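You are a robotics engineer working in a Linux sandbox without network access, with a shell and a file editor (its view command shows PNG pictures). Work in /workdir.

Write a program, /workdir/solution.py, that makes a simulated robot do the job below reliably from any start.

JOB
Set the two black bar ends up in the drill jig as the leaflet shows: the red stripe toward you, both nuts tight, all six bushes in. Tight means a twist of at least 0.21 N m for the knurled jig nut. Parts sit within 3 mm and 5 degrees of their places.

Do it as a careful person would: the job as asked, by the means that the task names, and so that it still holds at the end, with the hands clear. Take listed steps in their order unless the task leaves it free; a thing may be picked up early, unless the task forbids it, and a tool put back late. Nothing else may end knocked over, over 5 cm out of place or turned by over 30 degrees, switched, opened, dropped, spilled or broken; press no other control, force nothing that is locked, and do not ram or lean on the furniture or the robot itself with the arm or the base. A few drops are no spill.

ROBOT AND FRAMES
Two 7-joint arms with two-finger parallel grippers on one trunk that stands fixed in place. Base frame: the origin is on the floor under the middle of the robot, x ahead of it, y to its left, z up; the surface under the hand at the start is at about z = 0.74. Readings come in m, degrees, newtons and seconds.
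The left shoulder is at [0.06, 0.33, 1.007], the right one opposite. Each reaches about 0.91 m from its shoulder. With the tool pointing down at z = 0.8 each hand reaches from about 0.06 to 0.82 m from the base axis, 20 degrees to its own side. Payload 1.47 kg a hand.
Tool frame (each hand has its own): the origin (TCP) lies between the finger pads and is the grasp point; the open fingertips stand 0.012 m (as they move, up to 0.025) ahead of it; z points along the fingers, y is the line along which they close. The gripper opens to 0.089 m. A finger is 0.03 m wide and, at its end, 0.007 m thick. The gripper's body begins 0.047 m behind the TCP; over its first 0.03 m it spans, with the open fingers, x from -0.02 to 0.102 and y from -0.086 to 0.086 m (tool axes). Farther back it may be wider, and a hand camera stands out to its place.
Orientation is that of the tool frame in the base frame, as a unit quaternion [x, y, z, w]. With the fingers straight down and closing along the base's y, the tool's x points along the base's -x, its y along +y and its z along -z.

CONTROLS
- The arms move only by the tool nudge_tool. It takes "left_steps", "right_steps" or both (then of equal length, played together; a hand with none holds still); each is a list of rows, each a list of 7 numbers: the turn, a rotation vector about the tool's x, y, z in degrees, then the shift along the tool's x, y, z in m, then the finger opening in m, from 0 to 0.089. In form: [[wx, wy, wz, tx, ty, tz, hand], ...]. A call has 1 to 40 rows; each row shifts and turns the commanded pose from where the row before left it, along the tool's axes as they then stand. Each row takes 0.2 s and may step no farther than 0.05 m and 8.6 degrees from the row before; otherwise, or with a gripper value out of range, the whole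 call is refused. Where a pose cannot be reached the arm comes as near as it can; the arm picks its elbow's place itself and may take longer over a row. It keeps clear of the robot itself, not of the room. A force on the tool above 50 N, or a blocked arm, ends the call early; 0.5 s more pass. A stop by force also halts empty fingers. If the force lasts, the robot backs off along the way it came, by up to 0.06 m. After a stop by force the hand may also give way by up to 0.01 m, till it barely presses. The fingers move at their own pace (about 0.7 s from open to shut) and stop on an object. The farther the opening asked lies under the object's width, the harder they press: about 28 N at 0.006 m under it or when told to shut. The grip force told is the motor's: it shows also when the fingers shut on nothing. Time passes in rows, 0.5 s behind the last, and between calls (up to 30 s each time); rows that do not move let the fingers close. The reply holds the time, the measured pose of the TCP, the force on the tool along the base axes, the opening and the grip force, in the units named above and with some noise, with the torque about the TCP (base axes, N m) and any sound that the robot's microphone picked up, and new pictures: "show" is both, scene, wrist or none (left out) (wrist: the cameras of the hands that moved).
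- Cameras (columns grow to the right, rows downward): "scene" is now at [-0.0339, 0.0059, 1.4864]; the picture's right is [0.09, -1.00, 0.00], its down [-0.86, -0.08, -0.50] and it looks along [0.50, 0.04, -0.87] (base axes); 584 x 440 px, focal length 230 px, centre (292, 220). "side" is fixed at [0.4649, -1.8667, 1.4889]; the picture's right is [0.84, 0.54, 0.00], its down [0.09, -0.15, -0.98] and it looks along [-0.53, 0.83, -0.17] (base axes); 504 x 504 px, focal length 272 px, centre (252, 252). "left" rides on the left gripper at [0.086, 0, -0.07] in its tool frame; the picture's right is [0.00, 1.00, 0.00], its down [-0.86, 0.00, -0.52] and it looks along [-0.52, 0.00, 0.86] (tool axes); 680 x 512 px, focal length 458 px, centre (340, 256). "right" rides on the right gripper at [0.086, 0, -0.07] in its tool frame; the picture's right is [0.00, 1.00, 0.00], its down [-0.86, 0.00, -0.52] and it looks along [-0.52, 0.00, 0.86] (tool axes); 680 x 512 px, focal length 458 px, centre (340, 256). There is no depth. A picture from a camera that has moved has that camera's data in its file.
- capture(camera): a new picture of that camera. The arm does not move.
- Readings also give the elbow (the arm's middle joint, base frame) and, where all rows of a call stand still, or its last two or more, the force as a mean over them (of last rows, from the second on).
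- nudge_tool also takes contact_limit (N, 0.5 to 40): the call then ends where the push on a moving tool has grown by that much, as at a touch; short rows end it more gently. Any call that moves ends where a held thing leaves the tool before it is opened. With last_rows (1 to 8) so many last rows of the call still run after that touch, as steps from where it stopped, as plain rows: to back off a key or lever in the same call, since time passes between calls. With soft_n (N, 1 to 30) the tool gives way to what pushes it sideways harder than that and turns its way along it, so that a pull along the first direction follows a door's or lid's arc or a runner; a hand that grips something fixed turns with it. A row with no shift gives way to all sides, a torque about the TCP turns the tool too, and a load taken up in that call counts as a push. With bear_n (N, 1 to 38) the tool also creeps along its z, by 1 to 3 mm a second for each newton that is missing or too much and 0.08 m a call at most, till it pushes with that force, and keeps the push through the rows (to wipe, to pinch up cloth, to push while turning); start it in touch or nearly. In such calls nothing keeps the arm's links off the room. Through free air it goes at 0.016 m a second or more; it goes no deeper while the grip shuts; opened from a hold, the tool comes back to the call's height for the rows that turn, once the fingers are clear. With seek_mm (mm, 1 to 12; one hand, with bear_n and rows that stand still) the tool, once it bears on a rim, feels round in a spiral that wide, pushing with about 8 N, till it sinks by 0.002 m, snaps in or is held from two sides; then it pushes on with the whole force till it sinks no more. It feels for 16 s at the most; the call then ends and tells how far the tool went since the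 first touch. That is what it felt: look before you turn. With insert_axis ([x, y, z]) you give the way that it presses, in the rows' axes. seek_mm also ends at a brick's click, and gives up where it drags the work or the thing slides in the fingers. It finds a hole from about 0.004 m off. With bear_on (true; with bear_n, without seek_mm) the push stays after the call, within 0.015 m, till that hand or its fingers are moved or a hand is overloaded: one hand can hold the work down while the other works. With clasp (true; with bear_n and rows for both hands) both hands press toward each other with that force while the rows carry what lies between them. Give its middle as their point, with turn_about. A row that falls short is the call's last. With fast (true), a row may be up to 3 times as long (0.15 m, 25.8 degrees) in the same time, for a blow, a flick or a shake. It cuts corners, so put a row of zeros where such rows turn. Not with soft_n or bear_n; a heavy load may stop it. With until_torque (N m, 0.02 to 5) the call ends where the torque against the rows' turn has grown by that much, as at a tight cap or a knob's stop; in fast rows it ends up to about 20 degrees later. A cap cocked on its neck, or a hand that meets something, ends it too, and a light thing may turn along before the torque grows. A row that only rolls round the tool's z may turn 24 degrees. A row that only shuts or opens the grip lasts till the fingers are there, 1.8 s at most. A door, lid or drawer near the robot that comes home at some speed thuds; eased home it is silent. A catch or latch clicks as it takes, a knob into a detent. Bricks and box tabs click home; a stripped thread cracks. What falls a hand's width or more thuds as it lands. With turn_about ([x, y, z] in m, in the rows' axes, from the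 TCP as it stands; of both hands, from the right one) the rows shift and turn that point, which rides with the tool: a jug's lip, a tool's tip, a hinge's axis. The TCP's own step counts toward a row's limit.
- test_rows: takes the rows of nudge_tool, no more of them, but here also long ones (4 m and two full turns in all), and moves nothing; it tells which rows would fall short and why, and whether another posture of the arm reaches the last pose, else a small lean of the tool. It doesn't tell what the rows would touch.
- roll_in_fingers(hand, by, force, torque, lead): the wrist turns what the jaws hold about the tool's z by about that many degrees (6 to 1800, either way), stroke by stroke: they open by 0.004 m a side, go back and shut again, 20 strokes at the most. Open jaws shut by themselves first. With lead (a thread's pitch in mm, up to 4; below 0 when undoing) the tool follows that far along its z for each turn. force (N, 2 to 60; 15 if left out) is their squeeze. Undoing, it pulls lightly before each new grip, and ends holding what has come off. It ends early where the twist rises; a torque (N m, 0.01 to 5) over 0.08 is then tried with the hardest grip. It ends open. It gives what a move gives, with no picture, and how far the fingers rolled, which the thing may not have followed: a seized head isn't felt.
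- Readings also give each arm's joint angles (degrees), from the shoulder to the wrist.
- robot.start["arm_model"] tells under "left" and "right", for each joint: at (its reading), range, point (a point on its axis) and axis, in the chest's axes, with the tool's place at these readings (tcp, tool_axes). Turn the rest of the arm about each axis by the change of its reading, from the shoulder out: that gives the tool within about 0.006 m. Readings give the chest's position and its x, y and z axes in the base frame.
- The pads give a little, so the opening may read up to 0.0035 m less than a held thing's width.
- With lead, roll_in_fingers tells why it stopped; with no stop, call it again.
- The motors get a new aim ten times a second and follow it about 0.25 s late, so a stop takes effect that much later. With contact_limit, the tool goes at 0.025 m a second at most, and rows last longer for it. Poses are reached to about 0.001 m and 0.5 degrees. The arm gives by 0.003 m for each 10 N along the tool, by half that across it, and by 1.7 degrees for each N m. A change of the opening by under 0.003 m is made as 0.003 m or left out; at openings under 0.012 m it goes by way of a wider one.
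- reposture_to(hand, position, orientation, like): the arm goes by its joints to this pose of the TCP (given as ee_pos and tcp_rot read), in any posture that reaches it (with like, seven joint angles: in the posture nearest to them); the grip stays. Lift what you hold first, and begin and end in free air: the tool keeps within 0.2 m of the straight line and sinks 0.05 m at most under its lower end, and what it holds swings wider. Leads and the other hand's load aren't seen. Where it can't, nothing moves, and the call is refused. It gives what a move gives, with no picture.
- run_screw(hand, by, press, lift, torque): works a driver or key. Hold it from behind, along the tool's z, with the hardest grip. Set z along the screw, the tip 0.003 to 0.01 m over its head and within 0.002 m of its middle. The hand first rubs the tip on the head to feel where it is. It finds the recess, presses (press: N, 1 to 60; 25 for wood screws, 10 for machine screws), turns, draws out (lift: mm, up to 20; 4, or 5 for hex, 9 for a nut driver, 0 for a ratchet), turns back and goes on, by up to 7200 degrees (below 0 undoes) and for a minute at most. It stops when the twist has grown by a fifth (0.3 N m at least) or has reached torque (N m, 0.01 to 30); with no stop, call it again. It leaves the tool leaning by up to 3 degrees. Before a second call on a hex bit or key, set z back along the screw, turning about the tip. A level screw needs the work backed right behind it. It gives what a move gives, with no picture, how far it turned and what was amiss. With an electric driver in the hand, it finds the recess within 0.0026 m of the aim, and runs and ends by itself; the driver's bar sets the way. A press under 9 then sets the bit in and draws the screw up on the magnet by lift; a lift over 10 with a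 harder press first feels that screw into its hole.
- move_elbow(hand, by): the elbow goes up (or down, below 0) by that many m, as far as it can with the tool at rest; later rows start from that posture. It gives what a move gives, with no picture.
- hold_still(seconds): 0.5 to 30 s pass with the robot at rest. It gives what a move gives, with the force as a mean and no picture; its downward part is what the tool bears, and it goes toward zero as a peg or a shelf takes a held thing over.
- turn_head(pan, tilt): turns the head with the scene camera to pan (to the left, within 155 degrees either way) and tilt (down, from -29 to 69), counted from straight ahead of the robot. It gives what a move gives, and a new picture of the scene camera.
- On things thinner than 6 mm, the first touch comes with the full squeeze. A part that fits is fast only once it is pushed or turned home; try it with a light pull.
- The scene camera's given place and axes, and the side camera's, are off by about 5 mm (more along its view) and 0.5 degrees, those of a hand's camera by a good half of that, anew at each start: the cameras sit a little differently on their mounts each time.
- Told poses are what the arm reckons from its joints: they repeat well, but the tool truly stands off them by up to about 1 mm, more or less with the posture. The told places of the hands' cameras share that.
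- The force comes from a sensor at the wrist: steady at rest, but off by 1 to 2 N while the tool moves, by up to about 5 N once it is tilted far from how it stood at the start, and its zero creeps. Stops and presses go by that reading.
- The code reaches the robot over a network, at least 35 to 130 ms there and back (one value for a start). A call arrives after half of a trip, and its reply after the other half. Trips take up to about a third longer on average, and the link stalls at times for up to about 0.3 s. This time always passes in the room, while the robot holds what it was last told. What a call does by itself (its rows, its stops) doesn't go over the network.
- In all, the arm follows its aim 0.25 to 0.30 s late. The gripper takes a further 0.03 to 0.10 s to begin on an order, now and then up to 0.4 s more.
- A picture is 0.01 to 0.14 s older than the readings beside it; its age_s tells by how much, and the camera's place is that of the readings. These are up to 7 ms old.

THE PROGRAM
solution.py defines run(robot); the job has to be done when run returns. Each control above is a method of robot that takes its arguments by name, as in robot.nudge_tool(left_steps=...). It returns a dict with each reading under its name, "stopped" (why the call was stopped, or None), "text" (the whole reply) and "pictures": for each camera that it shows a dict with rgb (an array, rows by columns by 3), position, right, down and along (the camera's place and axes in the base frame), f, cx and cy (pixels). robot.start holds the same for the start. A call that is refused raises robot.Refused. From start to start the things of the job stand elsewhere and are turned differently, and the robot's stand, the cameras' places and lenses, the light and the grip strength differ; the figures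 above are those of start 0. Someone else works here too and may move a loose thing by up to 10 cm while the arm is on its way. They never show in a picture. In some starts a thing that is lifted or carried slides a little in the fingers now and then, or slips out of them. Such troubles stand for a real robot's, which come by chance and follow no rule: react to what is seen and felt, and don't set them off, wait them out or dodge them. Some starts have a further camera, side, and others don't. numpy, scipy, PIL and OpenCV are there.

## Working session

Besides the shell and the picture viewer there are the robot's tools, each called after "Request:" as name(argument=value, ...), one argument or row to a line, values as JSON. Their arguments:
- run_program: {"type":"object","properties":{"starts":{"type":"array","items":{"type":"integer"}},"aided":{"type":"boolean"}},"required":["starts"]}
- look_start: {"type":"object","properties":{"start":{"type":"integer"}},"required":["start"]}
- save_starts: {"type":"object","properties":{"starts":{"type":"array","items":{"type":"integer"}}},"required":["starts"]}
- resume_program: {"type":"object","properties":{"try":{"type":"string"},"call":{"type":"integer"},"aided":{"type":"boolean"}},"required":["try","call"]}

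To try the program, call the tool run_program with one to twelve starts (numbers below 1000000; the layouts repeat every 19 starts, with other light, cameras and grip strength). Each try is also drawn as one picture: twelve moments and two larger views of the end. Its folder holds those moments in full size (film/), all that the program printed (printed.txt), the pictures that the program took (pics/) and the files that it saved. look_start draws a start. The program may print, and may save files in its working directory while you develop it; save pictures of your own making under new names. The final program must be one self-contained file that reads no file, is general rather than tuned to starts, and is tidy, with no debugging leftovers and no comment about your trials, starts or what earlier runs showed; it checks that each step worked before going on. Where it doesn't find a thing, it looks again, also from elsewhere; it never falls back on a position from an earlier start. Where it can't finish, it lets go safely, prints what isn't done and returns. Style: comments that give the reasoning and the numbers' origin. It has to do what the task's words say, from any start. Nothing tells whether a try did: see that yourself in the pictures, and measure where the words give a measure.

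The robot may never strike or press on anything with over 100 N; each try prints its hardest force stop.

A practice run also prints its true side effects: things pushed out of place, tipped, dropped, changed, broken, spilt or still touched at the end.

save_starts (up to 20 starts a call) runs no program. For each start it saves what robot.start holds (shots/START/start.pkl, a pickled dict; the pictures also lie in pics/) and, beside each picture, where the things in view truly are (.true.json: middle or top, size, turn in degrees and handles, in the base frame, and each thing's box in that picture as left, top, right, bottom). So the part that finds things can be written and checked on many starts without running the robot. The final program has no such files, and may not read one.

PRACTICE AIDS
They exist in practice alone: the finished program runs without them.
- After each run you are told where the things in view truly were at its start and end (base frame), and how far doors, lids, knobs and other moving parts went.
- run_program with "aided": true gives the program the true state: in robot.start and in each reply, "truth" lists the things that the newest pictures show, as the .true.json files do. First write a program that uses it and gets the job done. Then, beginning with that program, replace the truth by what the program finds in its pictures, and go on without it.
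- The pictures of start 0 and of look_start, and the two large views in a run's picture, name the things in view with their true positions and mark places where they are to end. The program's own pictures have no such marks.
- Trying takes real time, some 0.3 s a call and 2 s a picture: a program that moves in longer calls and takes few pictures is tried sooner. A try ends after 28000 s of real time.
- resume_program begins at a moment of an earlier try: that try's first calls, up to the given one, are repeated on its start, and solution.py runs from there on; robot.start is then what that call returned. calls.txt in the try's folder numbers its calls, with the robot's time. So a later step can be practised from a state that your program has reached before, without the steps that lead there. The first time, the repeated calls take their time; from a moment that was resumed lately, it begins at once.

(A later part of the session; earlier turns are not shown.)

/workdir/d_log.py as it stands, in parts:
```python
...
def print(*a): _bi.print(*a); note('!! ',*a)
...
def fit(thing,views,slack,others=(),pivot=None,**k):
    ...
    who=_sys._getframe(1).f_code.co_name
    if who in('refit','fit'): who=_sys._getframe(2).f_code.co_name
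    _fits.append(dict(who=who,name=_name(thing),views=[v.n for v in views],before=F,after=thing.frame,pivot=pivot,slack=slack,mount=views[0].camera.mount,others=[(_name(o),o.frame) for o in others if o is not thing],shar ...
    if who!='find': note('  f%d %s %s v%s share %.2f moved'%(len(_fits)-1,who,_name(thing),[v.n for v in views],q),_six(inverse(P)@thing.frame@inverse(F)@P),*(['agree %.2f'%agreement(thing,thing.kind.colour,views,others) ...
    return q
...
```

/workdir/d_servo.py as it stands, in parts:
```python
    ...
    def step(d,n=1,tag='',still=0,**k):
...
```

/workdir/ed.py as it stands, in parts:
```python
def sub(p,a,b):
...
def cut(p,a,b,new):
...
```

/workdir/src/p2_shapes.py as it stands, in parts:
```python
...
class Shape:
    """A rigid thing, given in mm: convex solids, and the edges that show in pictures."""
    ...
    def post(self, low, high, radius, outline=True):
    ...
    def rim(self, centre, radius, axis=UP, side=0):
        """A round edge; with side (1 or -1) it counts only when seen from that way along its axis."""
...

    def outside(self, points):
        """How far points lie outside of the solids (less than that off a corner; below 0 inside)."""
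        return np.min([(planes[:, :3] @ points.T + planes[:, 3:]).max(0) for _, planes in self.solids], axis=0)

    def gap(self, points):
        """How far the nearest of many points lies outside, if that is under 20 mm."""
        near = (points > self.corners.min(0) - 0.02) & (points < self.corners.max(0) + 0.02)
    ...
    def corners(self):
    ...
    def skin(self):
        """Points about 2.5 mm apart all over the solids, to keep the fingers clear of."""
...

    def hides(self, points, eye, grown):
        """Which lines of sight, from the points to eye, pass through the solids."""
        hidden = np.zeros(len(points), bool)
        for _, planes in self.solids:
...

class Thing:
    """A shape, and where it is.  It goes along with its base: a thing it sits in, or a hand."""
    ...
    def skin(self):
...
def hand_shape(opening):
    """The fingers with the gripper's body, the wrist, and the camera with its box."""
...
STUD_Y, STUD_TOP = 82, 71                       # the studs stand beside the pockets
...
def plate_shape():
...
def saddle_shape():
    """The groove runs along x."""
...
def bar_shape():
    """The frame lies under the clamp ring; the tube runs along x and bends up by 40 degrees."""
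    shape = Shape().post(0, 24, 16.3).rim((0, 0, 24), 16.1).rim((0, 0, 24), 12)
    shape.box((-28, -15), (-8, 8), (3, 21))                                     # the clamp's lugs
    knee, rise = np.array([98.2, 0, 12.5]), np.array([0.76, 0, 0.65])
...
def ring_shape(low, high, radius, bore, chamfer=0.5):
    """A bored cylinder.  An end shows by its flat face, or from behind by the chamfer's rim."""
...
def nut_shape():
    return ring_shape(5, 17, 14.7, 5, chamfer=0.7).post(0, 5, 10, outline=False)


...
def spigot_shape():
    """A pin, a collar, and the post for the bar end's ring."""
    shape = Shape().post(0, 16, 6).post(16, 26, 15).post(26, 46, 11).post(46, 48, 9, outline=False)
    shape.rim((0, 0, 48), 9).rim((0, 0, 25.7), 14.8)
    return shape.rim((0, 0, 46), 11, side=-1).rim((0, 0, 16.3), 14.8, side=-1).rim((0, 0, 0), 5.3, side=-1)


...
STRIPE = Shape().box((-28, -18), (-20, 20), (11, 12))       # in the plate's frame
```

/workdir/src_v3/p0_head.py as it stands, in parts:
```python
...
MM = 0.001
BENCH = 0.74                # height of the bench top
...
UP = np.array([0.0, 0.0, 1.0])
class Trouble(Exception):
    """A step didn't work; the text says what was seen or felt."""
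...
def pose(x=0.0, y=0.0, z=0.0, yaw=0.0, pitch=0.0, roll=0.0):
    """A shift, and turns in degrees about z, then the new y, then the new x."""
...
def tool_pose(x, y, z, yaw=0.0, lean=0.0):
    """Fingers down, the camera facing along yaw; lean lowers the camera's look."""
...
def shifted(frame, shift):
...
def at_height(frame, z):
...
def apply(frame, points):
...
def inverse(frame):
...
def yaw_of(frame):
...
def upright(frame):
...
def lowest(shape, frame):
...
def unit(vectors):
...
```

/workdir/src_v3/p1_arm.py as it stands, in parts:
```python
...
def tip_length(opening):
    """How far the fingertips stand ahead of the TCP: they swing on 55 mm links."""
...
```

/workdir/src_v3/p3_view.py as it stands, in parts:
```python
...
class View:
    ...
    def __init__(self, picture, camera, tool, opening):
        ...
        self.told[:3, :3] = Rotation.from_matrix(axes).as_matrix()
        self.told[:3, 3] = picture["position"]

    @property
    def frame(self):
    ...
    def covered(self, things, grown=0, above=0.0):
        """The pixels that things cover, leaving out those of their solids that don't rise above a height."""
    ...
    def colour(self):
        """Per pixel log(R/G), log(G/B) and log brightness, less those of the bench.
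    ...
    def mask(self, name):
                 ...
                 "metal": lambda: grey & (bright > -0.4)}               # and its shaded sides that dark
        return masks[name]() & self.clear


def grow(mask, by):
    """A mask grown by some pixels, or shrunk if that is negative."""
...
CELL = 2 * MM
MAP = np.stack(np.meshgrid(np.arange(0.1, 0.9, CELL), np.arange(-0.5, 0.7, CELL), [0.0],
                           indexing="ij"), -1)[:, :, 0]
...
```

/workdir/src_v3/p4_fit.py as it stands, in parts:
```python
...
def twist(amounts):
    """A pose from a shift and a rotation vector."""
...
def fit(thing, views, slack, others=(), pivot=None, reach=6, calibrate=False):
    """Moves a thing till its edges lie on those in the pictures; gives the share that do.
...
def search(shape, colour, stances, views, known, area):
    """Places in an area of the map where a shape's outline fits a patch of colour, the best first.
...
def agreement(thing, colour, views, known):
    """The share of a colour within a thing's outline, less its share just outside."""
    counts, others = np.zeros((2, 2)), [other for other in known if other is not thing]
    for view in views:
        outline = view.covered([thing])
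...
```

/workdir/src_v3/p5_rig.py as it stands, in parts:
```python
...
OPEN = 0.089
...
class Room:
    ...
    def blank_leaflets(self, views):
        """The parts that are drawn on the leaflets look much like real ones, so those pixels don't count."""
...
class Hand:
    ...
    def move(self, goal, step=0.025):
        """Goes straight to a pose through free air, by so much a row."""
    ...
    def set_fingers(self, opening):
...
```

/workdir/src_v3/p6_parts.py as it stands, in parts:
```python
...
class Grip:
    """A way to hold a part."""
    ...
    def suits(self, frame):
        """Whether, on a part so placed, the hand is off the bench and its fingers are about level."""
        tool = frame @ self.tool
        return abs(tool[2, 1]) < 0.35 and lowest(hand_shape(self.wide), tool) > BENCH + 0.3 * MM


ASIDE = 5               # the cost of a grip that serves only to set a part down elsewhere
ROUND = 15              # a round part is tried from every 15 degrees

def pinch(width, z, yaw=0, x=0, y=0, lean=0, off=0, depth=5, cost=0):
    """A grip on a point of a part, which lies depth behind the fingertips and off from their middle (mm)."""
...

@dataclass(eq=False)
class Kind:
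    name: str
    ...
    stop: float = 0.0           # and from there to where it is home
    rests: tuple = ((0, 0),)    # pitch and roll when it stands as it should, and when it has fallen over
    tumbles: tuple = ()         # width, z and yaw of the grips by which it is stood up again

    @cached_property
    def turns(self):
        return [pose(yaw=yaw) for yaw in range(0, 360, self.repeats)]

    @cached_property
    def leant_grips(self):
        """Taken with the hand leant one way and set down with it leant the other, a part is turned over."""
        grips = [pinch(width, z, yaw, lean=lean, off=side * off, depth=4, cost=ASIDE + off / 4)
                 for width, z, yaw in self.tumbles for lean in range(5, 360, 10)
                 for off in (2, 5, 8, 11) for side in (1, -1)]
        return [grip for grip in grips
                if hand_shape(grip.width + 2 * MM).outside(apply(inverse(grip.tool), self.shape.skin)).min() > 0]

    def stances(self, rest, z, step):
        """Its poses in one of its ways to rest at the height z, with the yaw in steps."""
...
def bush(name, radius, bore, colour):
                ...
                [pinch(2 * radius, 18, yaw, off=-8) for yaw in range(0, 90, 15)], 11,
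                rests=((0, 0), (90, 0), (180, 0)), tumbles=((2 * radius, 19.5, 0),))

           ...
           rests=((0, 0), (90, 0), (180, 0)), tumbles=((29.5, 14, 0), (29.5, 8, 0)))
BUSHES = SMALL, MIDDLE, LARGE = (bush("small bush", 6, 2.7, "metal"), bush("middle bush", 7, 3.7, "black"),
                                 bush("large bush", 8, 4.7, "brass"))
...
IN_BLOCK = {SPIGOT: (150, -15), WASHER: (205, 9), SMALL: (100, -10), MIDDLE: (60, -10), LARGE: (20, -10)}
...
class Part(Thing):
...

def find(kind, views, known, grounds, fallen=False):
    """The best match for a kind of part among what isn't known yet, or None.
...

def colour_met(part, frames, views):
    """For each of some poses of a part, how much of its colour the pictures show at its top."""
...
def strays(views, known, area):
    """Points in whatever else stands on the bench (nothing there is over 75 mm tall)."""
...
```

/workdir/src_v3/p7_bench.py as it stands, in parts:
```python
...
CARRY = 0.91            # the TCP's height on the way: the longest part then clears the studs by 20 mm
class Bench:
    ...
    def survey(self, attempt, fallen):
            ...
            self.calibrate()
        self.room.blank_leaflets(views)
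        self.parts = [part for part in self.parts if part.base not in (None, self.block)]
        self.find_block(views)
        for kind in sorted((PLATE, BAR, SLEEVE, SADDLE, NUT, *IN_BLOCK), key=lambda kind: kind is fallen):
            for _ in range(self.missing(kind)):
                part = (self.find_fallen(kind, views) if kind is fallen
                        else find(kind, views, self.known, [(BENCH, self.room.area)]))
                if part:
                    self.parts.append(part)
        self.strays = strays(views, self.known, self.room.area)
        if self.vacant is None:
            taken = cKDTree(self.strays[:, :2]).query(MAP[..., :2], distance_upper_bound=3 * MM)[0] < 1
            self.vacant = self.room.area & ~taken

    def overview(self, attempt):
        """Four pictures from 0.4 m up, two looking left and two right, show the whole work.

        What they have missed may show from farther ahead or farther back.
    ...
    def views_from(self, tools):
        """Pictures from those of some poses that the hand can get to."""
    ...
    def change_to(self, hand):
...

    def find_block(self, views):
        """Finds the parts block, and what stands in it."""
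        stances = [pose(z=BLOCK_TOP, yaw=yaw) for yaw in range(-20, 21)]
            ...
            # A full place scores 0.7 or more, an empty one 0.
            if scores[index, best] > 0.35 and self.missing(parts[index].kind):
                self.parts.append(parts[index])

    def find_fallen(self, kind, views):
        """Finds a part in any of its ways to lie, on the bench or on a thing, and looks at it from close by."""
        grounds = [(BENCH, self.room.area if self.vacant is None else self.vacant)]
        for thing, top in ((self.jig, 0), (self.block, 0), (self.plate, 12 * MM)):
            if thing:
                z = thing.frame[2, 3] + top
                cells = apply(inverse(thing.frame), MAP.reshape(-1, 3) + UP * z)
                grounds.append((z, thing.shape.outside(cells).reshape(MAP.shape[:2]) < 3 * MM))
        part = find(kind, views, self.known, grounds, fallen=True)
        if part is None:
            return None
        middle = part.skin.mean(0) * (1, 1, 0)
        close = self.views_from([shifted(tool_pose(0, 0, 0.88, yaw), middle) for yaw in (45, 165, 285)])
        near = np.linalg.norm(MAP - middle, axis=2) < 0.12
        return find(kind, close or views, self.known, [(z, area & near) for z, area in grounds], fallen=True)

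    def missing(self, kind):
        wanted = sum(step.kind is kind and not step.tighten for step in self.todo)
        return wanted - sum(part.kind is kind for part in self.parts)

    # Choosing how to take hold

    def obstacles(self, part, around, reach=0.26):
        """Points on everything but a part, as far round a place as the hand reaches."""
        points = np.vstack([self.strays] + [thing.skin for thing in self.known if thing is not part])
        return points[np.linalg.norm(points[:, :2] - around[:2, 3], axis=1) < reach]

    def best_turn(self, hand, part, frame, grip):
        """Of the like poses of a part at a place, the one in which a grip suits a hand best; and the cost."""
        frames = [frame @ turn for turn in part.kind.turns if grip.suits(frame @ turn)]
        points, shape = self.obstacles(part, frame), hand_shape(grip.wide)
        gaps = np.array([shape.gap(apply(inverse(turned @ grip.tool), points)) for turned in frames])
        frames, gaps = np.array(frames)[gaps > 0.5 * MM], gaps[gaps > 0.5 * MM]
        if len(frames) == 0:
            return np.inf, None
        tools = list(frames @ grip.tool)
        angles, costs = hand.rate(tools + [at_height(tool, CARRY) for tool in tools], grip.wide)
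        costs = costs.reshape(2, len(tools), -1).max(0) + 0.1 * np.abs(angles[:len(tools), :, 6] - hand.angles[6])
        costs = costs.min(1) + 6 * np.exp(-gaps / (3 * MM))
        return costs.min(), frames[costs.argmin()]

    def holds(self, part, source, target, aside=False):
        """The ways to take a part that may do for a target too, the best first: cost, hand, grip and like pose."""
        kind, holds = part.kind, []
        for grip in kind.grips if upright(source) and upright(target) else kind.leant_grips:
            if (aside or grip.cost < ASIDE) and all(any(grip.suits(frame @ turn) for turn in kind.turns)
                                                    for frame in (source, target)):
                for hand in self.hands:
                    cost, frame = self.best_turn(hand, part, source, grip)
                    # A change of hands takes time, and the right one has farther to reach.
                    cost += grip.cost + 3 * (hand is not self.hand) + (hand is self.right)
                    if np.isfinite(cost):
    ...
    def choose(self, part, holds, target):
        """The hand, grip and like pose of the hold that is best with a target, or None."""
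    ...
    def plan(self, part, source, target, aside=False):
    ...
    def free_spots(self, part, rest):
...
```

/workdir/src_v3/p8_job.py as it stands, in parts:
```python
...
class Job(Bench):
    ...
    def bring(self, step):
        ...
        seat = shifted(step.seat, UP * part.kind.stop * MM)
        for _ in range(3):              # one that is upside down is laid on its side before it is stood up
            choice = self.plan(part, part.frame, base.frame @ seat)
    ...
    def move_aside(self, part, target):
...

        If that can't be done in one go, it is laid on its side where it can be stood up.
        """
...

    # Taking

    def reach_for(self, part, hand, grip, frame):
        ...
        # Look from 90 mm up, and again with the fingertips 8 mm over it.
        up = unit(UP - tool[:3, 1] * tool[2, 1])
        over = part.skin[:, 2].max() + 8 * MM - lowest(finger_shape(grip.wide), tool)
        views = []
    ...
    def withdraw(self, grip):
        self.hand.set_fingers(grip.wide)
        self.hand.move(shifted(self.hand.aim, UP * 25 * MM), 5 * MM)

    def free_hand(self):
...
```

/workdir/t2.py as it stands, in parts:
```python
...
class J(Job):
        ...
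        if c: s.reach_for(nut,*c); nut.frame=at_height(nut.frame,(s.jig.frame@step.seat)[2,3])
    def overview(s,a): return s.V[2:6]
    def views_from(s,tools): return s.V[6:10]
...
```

View /workdir/v/a.png

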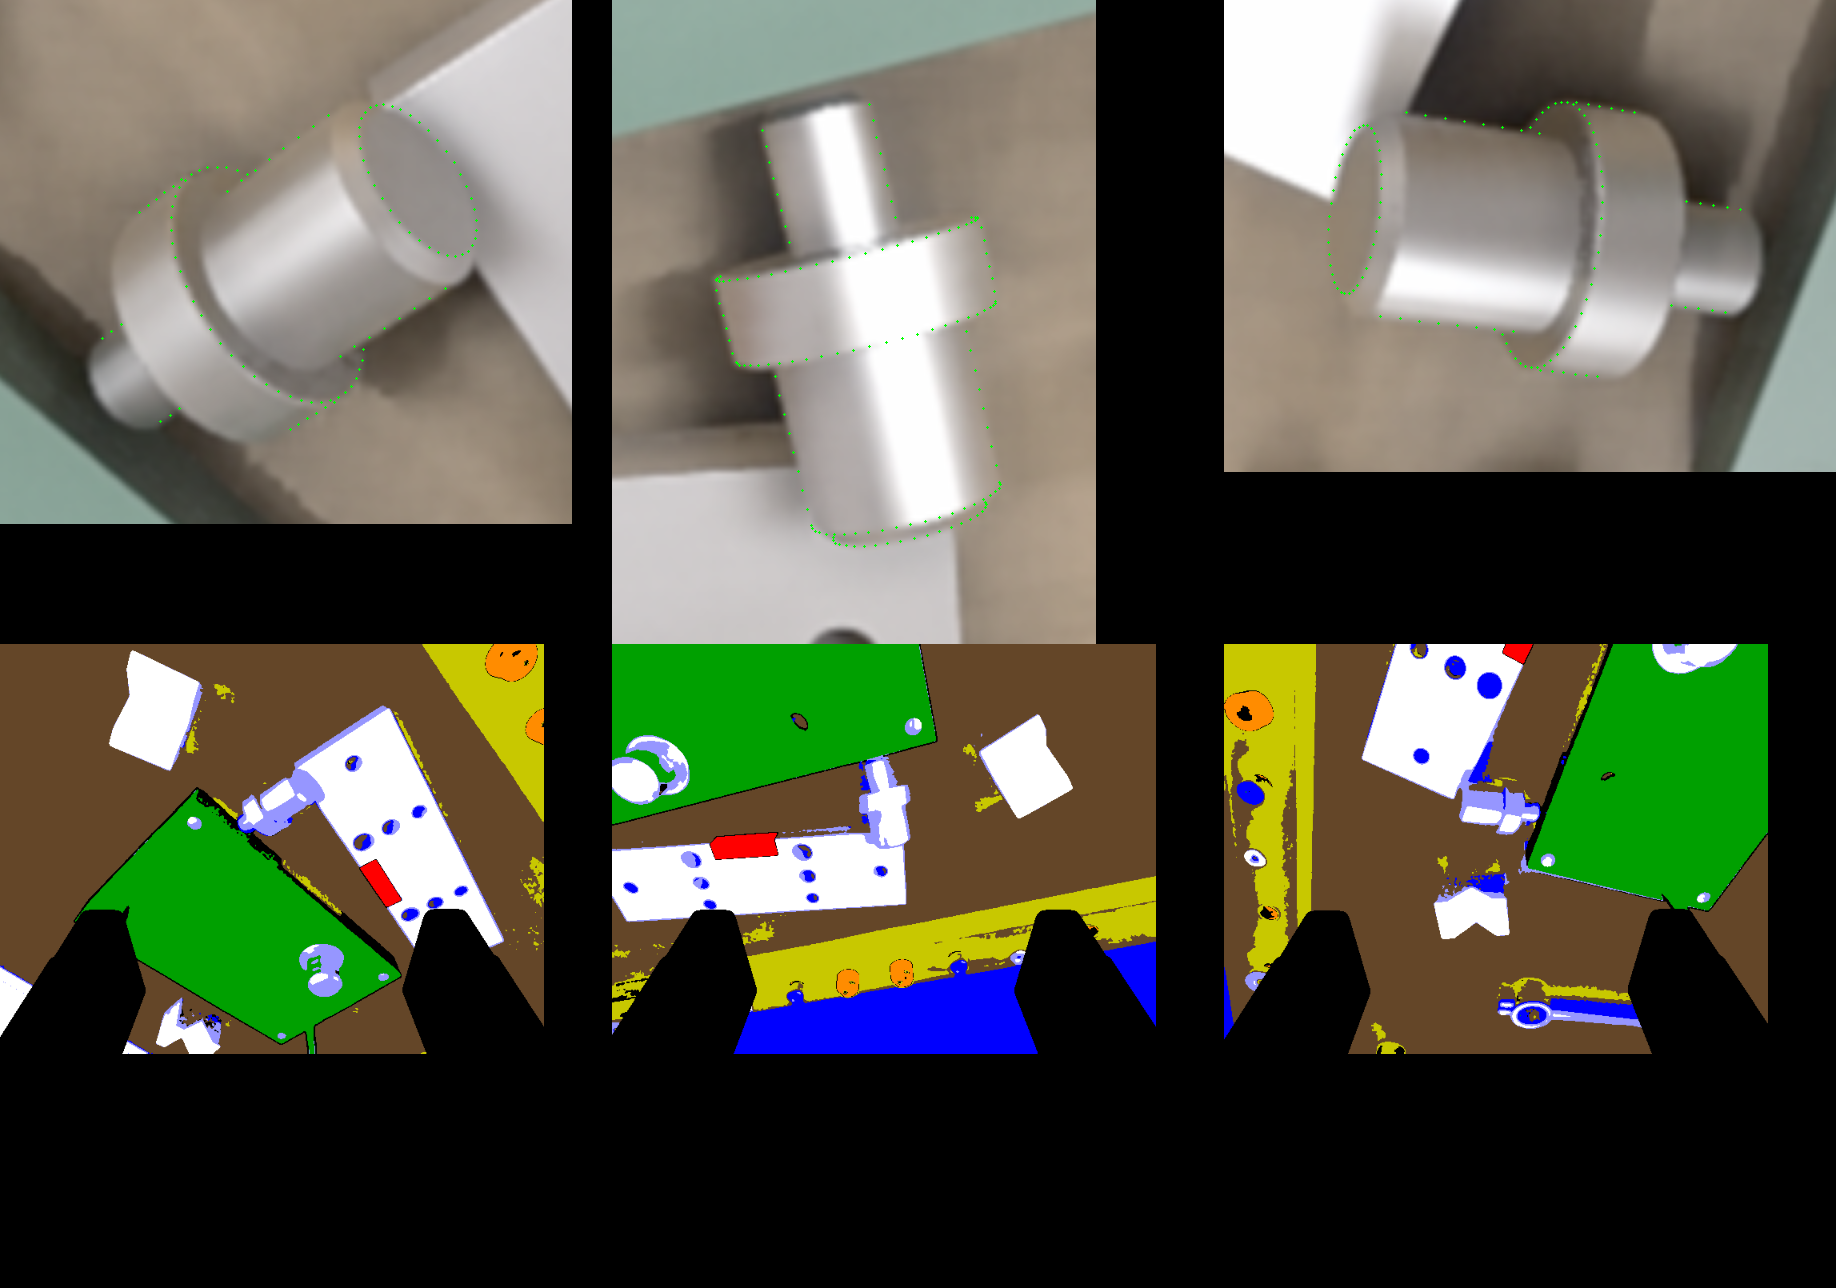

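```bash
cd /workdir && export OPENBLAS_NUM_THREADS=1 && python3 - <<'E'
from ed import *
# shapes
sub('p2_shapes.py','''    shape.rim((0, 0, 48), 9).rim((0, 0, 25.7), 14.8)
    return shape.rim((0, 0, 46), 11, side=-1).rim((0, 0, 16.3), 14.8, side=-1).rim((0, 0, 0), 5.3, side=-1)
''','''    shape.rim((0, 0, 48), 9).rim((0, 0, 46), 11, side=-1)
    return shape.rim((0, 0, 25.7), 14.8).rim((0, 0, 16.3), 14.8).rim((0, 0, 0.3), 5.5)
''')
sub('p2_shapes.py','''    shape = Shape().post(0, 24, 16.3).rim((0, 0, 24), 16.1).rim((0, 0, 24), 12)
''','''    shape = Shape().post(0, 24, 16.3).rim((0, 0, 24), 16.1).rim((0, 0, 24), 12, side=1)
    shape.rim((0, 0, 0), 16.1, side=-1).rim((0, 0, 0), 12, side=-1)
''')
sub('p2_shapes.py','''    return ring_shape(5, 17, 14.7, 5, chamfer=0.7).post(0, 5, 10, outline=False)
''','''    """A knurled head on a boss."""
    shape = ring_shape(5, 17, 14.7, 4.6, chamfer=0.7).post(0, 5, 10)
    return shape.rim((0, 0, 0), 9.7, side=-1).rim((0, 0, 0), 4.6, side=-1)
''')
sub('p2_shapes.py','''    def hides(self, points, eye, grown):
        back = inverse(self.frame)
''','''    def outside(self, points):
        return self.shape.outside(apply(inverse(self.frame), points))

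    def hides(self, points, eye, grown):
        back = inverse(self.frame)
''')
# views
sub('p3_view.py','''        self.told[:3, 3] = picture["position"]
''','''        self.told[:3, 3] = picture["position"]
        self.plain = np.zeros(self.rgb.shape[:2], bool)                 # pixels that count as no colour
''')
sub('p3_view.py','''        return masks[name]() & self.clear
''','''        return masks[name]() & self.clear & ~self.plain

    def look_past(self, plate):
        """A metal part on the plate shows only by being lighter or darker than the plate's top."""
        top, bright = self.covered([plate]) & self.clear, self.colour[..., 2]
        if top.any():
            self.plain = top & (np.abs(bright - np.median(bright[top])) < 0.1)
''')
sub('p4_fit.py','''    counts, others = np.zeros((2, 2)), [other for other in known if other is not thing]
''','''    counts, corners = np.zeros((2, 2)), apply(thing.frame, thing.shape.corners)
    # What it stands in doesn't hide it.
    others = [other for other in known if other is not thing and other.outside(corners).min() > -4 * MM]
''')
# parts
sub('p6_parts.py','''        """Whether, on a part so placed, the hand is off the bench and its fingers are about level."""
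        tool = frame @ self.tool
        return abs(tool[2, 1]) < 0.35 and lowest(hand_shape(self.wide), tool) > BENCH + 0.3 * MM
''','''        """Whether, on a part so placed, the hand is off the bench and closes within 45 degrees of level."""
        tool = frame @ self.tool
        return abs(tool[2, 1]) < 0.72 and lowest(hand_shape(self.wide), tool) > BENCH + 0.3 * MM


def way_out(tool):
    """The steepest way that keeps a part in the middle between open fingers, as the shift for each m of rise."""
    up = UP - tool[:3, 1] * tool[2, 1]
    return up / up[2]
''')
cut('p6_parts.py','def pinch(','@dataclass(eq=False)\nclass Kind','''def pinch(width, z, yaw=0, x=0, y=0, pitch=0, roll=0, lean=0, off=0, depth=5, cost=0):
    """A grip on a point of a part, which lies depth behind the fingertips and off from their middle (mm).

    yaw, pitch and roll turn the line along which the fingers close; lean turns the hand about that line.
    """
    contact = pose(off * MM, 0, tip_length(width * MM) - depth * MM)
    line = pose(x * MM, y * MM, z * MM, yaw, pitch, roll)
    return Grip(width * MM, line @ tool_pose(0, 0, 0, lean=lean) @ inverse(contact), contact, cost)


def leant(width, z, offs=(2, 5, 8, 11), **line):
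    """Taken with the hand leant one way and set down with it leant the other, a part is turned over.

    The nearer to a corner of the pads it is held, the farther the hand can lean over the bench.
    """
    return [pinch(width, z, lean=lean, off=side * off, depth=4, cost=ASIDE + off / 4, **line)
            for lean in range(5, 360, 10) for off in offs for side in (1, -1)]


def end_to_end(length):
    """This takes a round part that has rolled up against something."""
    return [pinch(length, length / 2, roll=90, off=off, depth=3, cost=ASIDE + 2) for off in (0, 11, -11)]


''')
cut('p6_parts.py','''    rests: tuple''','''    def stances''','''    rests: tuple = ((0, 0),)    # pitch and roll when it stands as it should, and when it has fallen over
    tumbles: list = ()          # the grips for when it has

    @cached_property
    def turns(self):
        return [pose(yaw=yaw) for yaw in range(0, 360, self.repeats)]

    @cached_property
    def fallen_grips(self):
        """Those of the tumbles in which the hand touches the part with its pads alone."""
        return [grip for grip in self.tumbles
                if hand_shape(grip.width + 2 * MM).gap(apply(inverse(grip.tool), self.shape.skin)) > 0]

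''')
cut('p6_parts.py','''                rests=((0, 0), (90, 0), (180, 0)), tumbles=((2 * radius''','''BUSHES = ''','''                rests=((0, 0), (90, 0), (180, 0)), tumbles=leant(2 * radius, 18) + end_to_end(22))


# On its side a spigot rests on its collar and its post's end.
SPIGOT = Kind("spigot", spigot_shape(), "metal", ROUND, [pinch(22, 35)], 16,
              rests=((0, 0), (101.3, 0), (180, 0)), tumbles=leant(22, 40) + leant(30, 21, (2, 8)) + end_to_end(48))
# In its pocket a saddle can be held only by its ends: beside it stands a stud.
SADDLE = Kind("saddle", saddle_shape(), "metal", 180, [pinch(30, 16, 90), pinch(44, 21, cost=ASIDE)], 8,
              rests=((0, 0), (90, 0), (0, 90), (180, 0)), tumbles=leant(44, 17) + leant(44, 11) + leant(30, 10, yaw=90))
# Held by the ring, a bar end is put on the spigot most exactly.  From its side it is rolled up by its bent end.
BAR = Kind("bar end", bar_shape(), "black", 360,
           [grip for yaw in (0, 180) for grip in (pinch(32.6, 11, yaw), pinch(22, 10, yaw, x=60, cost=ASIDE))], 22,
           rests=((1.3, 0), (0, 90), (0, -90)),
           tumbles=[pinch(22, 30, x=119, pitch=-40.5, roll=roll + turn, lean=lean, cost=ASIDE)
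                    for roll in (-70, -60, -50, 50, 60, 70) for turn in (0, 180) for lean in range(0, 360, 15)])
SLEEVE = Kind("sleeve", ring_shape(0, 35, 10, 5), "red", ROUND, [pinch(20, 27)], STUD_TOP,
              rests=((0, 0), (90, 0)), tumbles=leant(20, 25) + end_to_end(35))
PLATE = Kind("bridge plate", plate_shape(), "metal", 360,
             [pinch(56, 8, yaw, y=y, cost=abs(y) / 10) for y in range(-30, 31, 10) for yaw in (90, -90)], STUD_TOP - 35)
# A washer is so thin that the fingertips reach 4 mm past it where they can; it then slides down the last
# of its stud by itself.  Where it lies flat, they go down till they touch what it lies on.
FLUSH = pinch(23, 6.5, cost=4)
WASHER = Kind("washer", ring_shape(0, 5, 11.5, 5), "metal", ROUND, [pinch(23, 1), FLUSH], STUD_TOP - 54, stop=7,
              rests=((0, 0), (90, 0)), tumbles=leant(23, 2.5))
# A nut slides down its stud to where the thread begins.
NUT = Kind("nut", nut_shape(), "black", ROUND, [pinch(29.5, 11)], STUD_TOP - 60, stop=8,
           rests=((0, 0), (90, 0), (180, 0)), tumbles=leant(29.5, 13) + leant(29.5, 9) + end_to_end(17))
''')
cut('p6_parts.py','def find(kind','def colour_met','''def likeness(part, share, views, known):
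    """The share of edges met times the agreement in colour.

    It is 0.4 to 1 for a true part, and 0.25 at most for what only resembles one.
    """
    return share * agreement(part, part.kind.colour, views, known)


def matches(kind, views, known, grounds, rests):
    """What might be a kind of part among the things not known yet, each with its likeness; the best first.

    grounds are heights, each with an area of the map.
    """
    found = []
    for (z, area), rest in product(grounds, rests):
        for frame in search(kind.shape, kind.colour, kind.stances(rest, z, 4), views, known, area)[:4]:
            part = Part(kind, frame)
            if kind is PLATE:           # only the stripe tells its front from its back
                part.frame = max((frame, frame @ pose(yaw=180)),
                                 key=lambda turned: agreement(Thing(STRIPE, turned), "red", views, []))
            found.append((likeness(part, part.fit(views, 3, 4, known), views, known), part))
    return sorted(found, key=lambda match: -match[0])


def puzzle_out(kind, starts, views, known):
    """The likeness and the part in its best pose, if it may lean on things at any angle.

    It is fitted freely from each start, and then from ever smaller shifts and turns of the best poses so far.
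    """
    middle, size = pose(*kind.shape.skin.mean(0)), np.ptp(kind.shape.corners, axis=0).max()
    random = np.random.default_rng(0)

    def match(frame):
        part = Part(kind, frame, askew=1)
        share = fit(part, views, (4, 4, 4, 12, 12, 12), known, pivot=frame @ middle, reach=12)
        return likeness(part, share, views, known), part

    found = [match(frame) for frame in starts]
    for spread in np.linspace(1, 0.2, 80):
        found.sort(key=lambda match: -match[0])
        jolt = twist(spread * random.normal(size=6) * np.repeat([5 * MM, 25 * MM / size], 3))
        found.append(match(found[random.integers(min(4, len(found)))][1].frame @ middle @ jolt @ inverse(middle)))
    score, part = max(found, key=lambda match: match[0])
    if kind in (SLEEVE, WASHER) and part.frame[2, 2] < 0:       # their ends are alike
        part.frame = part.frame @ pose(z=kind.shape.corners[:, 2].max(), pitch=180)
    part.frame = shifted(part.frame, UP * max(BENCH - lowest(part.shape, part.frame), 0))
    return score, part


''')
# bench
cut('p7_bench.py','''        self.room.blank_leaflets(views)''','''    def overview(''','''        self.room.blank_leaflets(views)
        self.parts = [part for part in self.parts if part.base not in (None, self.block)]
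        # Colours alone can't tell a part in its place in the block from one that has fallen across it.
        self.find_block(views, fallen if attempt % 2 == 0 else None)
        for kind in (PLATE, BAR, SLEEVE, SADDLE, NUT, *IN_BLOCK):
            for _ in range(self.missing(kind) * (kind is not fallen)):
                found = matches(kind, views, self.known, [(BENCH, self.room.area)], kind.rests[:1])
                self.parts += [part for score, part in found[:1] if score > 0.3]
        if self.vacant is not None:     # what is still missing has fallen, or has been knocked over
            for kind in dict.fromkeys(step.kind for step in self.todo):
                self.find_fallen(kind, views)
        self.strays = strays(views, self.known, self.room.area)
        if self.vacant is None:
            taken = cKDTree(self.strays[:, :2]).query(MAP[..., :2], distance_upper_bound=3 * MM)[0] < 1
            self.vacant = self.room.area & ~grow(grow(taken, 6), -6)

''')
sub('p7_bench.py','''    def find_block(self, views):
        """Finds the parts block, and what stands in it."""''','''    def find_block(self, views, but):
        """Finds the parts block, and what stands in it but for one kind of part."""''')
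sub('p7_bench.py','''            if scores[index, best] > 0.35 and self.missing(parts[index].kind):
''','''            if scores[index, best] > 0.35 and self.missing(parts[index].kind) and parts[index].kind is not but:
''')
cut('p7_bench.py','''    def find_fallen(''','''    def missing(''','''    def find_fallen(self, kind, views):
        """Finds the missing parts of a kind, however they lie: roughly in the overview, then from close by."""
        if self.missing(kind) == 0:
            return
        plates = [part for part in self.parts + self.seated if part.kind is PLATE]
        grounds = [(BENCH, self.vacant)]
        for thing, top in [(self.jig, 0), (self.block, 0)] + [(plate, 12 * MM) for plate in plates]:
            z = thing.frame[2, 3] + top
            grounds.append((z, thing.outside(MAP.reshape(-1, 3) + UP * z).reshape(MAP.shape[:2]) < 3 * MM))
        for view, plate in product(views, plates):
            view.look_past(plate)
        spots = []
        for _, rough in matches(kind, views, self.known, grounds, kind.rests):
            spot = rough.skin.mean(0) * (1, 1, 0)
            if len(spots) == 5 or self.missing(kind) == 0:
                break
            if not self.vacant[np.linalg.norm(MAP - spot, axis=2) < 2 * CELL].any() or any(
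                    np.linalg.norm(spot - other) < 0.025 for other in spots):
                continue
            spots.append(spot)
            close = self.close_views(spot, 0.92 if kind in (BAR, PLATE) else 0.88) or views
            for view, plate in product(close, plates):
                view.look_past(plate)
            near = [(z, area & (np.linalg.norm(MAP - spot, axis=2) < 0.1)) for z, area in grounds]
            starts = [part.frame for _, part in matches(kind, close, self.known, near, kind.rests)]
            score, part = puzzle_out(kind, [rough.frame, *starts], close, self.known)
            note("   puzzled", kind.name, round(score, 2), (part.skin.mean(0) / MM).round(), part.frame[2, :3].round(2))
            if score > 0.3:
                self.parts.append(part)

    def close_views(self, spot, height):
        """Pictures of a spot from several sides, by whichever hand gets there."""
        for hand in self.hands:
            self.change_to(hand)
            hand.set_fingers(OPEN)
            views = self.views_from([shifted(tool_pose(0, 0, height, yaw), spot) for yaw in (45, 135, 225, 315)])
            if len(views) > 1:
                self.room.blank_leaflets(views)
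                return views
        return []

''')
cut('p7_bench.py','''        frames = [frame @ turn for turn in part.kind.turns if grip.suits''','''    def holds(''','''        points, shape = self.obstacles(part, frame), hand_shape(grip.wide)

        def gap(tool):                  # the least one on the way down
            back, gaps = inverse(tool), [0.02]
            for height in (0, 0.012, 0.025, 0.045, 0.07):
                if gaps[-1] > 0:
                    gaps.append(shape.gap(apply(back, points - way_out(tool) * height)))
            return min(gaps)

        frames = [frame @ turn for turn in part.kind.turns if grip.suits(frame @ turn)]
        gaps = np.array([gap(turned @ grip.tool) for turned in frames])
        frames, gaps = np.array(frames)[gaps > 0.5 * MM], gaps[gaps > 0.5 * MM]
        if len(frames) == 0:
            return np.inf, None
        tools = frames @ grip.tool
        angles, costs = hand.rate([*tools, *[at_height(tool, CARRY) for tool in tools]], grip.wide)
        costs = costs.reshape(2, len(tools), -1).max(0) + 0.1 * np.abs(angles[:len(tools), :, 6] - hand.angles[6])
        costs = costs.min(1) + 6 * np.exp(-gaps / (3 * MM)) + 5 * np.abs(tools[:, 2, 1])
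        return costs.min(), frames[costs.argmin()]

''')
sub('p7_bench.py','else kind.leant_grips:','else kind.fallen_grips:')
# job
sub('p8_job.py','''        for _ in range(3):              # one that is upside down''','''        for _ in range(4):              # one that is upside down''')
cut('p8_job.py','''        If that can't be done in one go''','''    # Taking''','''        If that can't be done in one go, it is laid on its side where it can be stood up, or else just moved.
        """
        for rest in part.kind.rests:
            spots = self.free_spots(part, rest)
            holds = self.holds(part, part.frame, spots[0], aside=True) if spots else []
            for spot in spots:
                choice = self.choose(part, holds, spot)
                stood = pose(*spot[:2, 3], BENCH, yaw_of(spot @ inverse(pose(pitch=rest[0], roll=rest[1]))))
                if choice and (self.plan(part, spot, target) if upright(spot)
                               else rest[0] == 180 or self.plan(part, spot, stood, aside=True)):
                    self.take(part, *choice)
                    self.put_down(spot)
                    return
        raise Trouble(f"no hand can take the {part}")

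''')
sub('p8_job.py','''        up = unit(UP - tool[:3, 1] * tool[2, 1])
''','''        up = way_out(tool)
''')
sub('p8_job.py','''        self.hand.move(shifted(self.hand.aim, UP * 25 * MM), 5 * MM)
''','''        self.hand.move(shifted(self.hand.aim, way_out(self.hand.aim) * 25 * MM), 5 * MM)
''')
E
sed -i "s/if who in('refit','fit'): who/if who in('refit','fit'): who/; s/if who!='find': note/if who not in('matches','match'): note/" d_log.py
sed -i "s/def overview(s,a): return s.V\[2:6\]/def overview(s,a): return s.V[2:6]/" t2.py
(timeout 560 python3 t2.py 19 21 23 25 27 > o1.txt 2>&1 &  timeout 560 python3 t2.py 32 33 34 36 37 > o2.txt 2>&1; wait); cat o1.txt o2.txt; python3 - <<'E'
from lib import *
for k in (SPIGOT,SADDLE,BAR,SLEEVE,WASHER,NUT,*BUSHES): print(k.name,len(k.tumbles),len(k.fallen_grips))
E
```

```text
19 n19:  spi spi sad sad bri>(500,460) bar:l2 bar:l2 sle sle bri:l6 was:r0 was:r0 nut nut T T T sma sma mid mid lar lar 30s
21 n19:  spi spi sad sad bar:l2 bar:l2 sle sle bri:l6 was was nut nut T T T sma sma:l4 mid mid lar lar 37s
23 n19:  spi spi sad sad sle>(580,220) bar:l2 bar:l2 sle sle bri:l9 was:r0 was:r0 nut nut T T T sma sma mid mid lar lar 32s
25 n19:  spi spi sad sad nut>(680,180) bar bar:l2 sle sle bri1 was was nut nut:r0 T T T sma:r4 sma:r4 mid:r3 mid:r3 lar:r3 lar:r3 32s
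27 n19:  spi spi sad sad bar:l2 bar:l2 sle sle bri was was nut nut T T T sma sma mid mid lar lar 29s
32 n19:  spi spi sad sad nut>(640,-39) bar:l2 bar:l2 sle sle:r0 bri:r4 was:r0 was:r0 nut:r0 nut:r0 T T T sma:r0 sma:r4 mid:r1 mid:r1 lar:r2 lar:r2 31s
33 n19:  spi:r0 spi:r0 sad sad nut>(600,260) bar:l2 bar:l2 sle sle bri1 was:r0 was:r0 nut nut T T T sma sma mid mid lar lar 33s
34 n19:  spi spi sad sad nut:r0>(680,-59) bar:l2 bar:l2 sle sle bri:l5 was was nut:r0 nut:r0 T T T sma:r5 sma:r4 mid:r3 mid:r3 lar:r3 lar:r3 33s
36 n19:  spi spi sad sad>(640,-19) sad nut>(640,-19) bar:l2 bar:l2 sle sle bri:l7 was was nut nut T T T sma:l2 sma:l2 mid:l5 mid:l5 lar:l4 lar:l4 32s
37 n19:  spi spi sad sad nut>(540,280) bar:l2 bar:l2 sle sle bri:l7 was was nut nut T T T sma:l2 sma:l2 mid mid lar lar 30s
spigot 435 271
saddle 864 864
bar end 288 204
sleeve 291 291
washer 288 288
nut 579 579
small bush 291 291
middle bush 291 291
large bush 291 291
```

```bash
cd /workdir && ls && wc -l src/* && cat build.py
```

```text
base.py
build.py
cal003.pkl
d_collect.py
d_log.py
d_servo.py
dev.py
e_drop.py
e_peck.py
e_yaw.py
ed.py
geo.py
kin.py
lib.py
m_arm.py
m_grip.py
m_jig.py
m_parts.py
mont.py
o1.txt
o2.txt
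pics
runs
shots
solution.py
src
src_v1
src_v2
src_v3
start0
t1.py
t10.py
t11.py
t2.py
t3.py
t4.py
t5.py
t6.py
t7.py
t8.py
t9.py
t_arm.py
t_col.py
t_find.py
t_lay.py
t_room.py
t_stats.py
v
   91 src/p0_head.py
   96 src/p1_arm.py
  249 src/p2_shapes.py
  132 src/p3_view.py
  160 src/p4_fit.py
  213 src/p5_rig.py
  244 src/p6_parts.py
  239 src/p7_bench.py
  317 src/p8_job.py
 1741 total
import sys,glob,base64
args=[a for a in sys.argv[1:] if ':' not in a]
parts=sorted(glob.glob('/workdir/src/p*.py'))+args
text='\n\n'.join(open(p).read().strip('\n')+'\n' for p in parts)
for a in sys.argv[1:]:
    if ':' in a:    # RUN:CALL embeds the saved state for resume_program
        d,c=a.split(':'); f=glob.glob(f'/workdir/runs/{d}*/state_{c}.z')[0]
        text+=f'\n_CALL={c}\n_STATE={base64.b64encode(open(f,"rb").read())!r}\n'
open('/workdir/solution.py','w').write(text)
```

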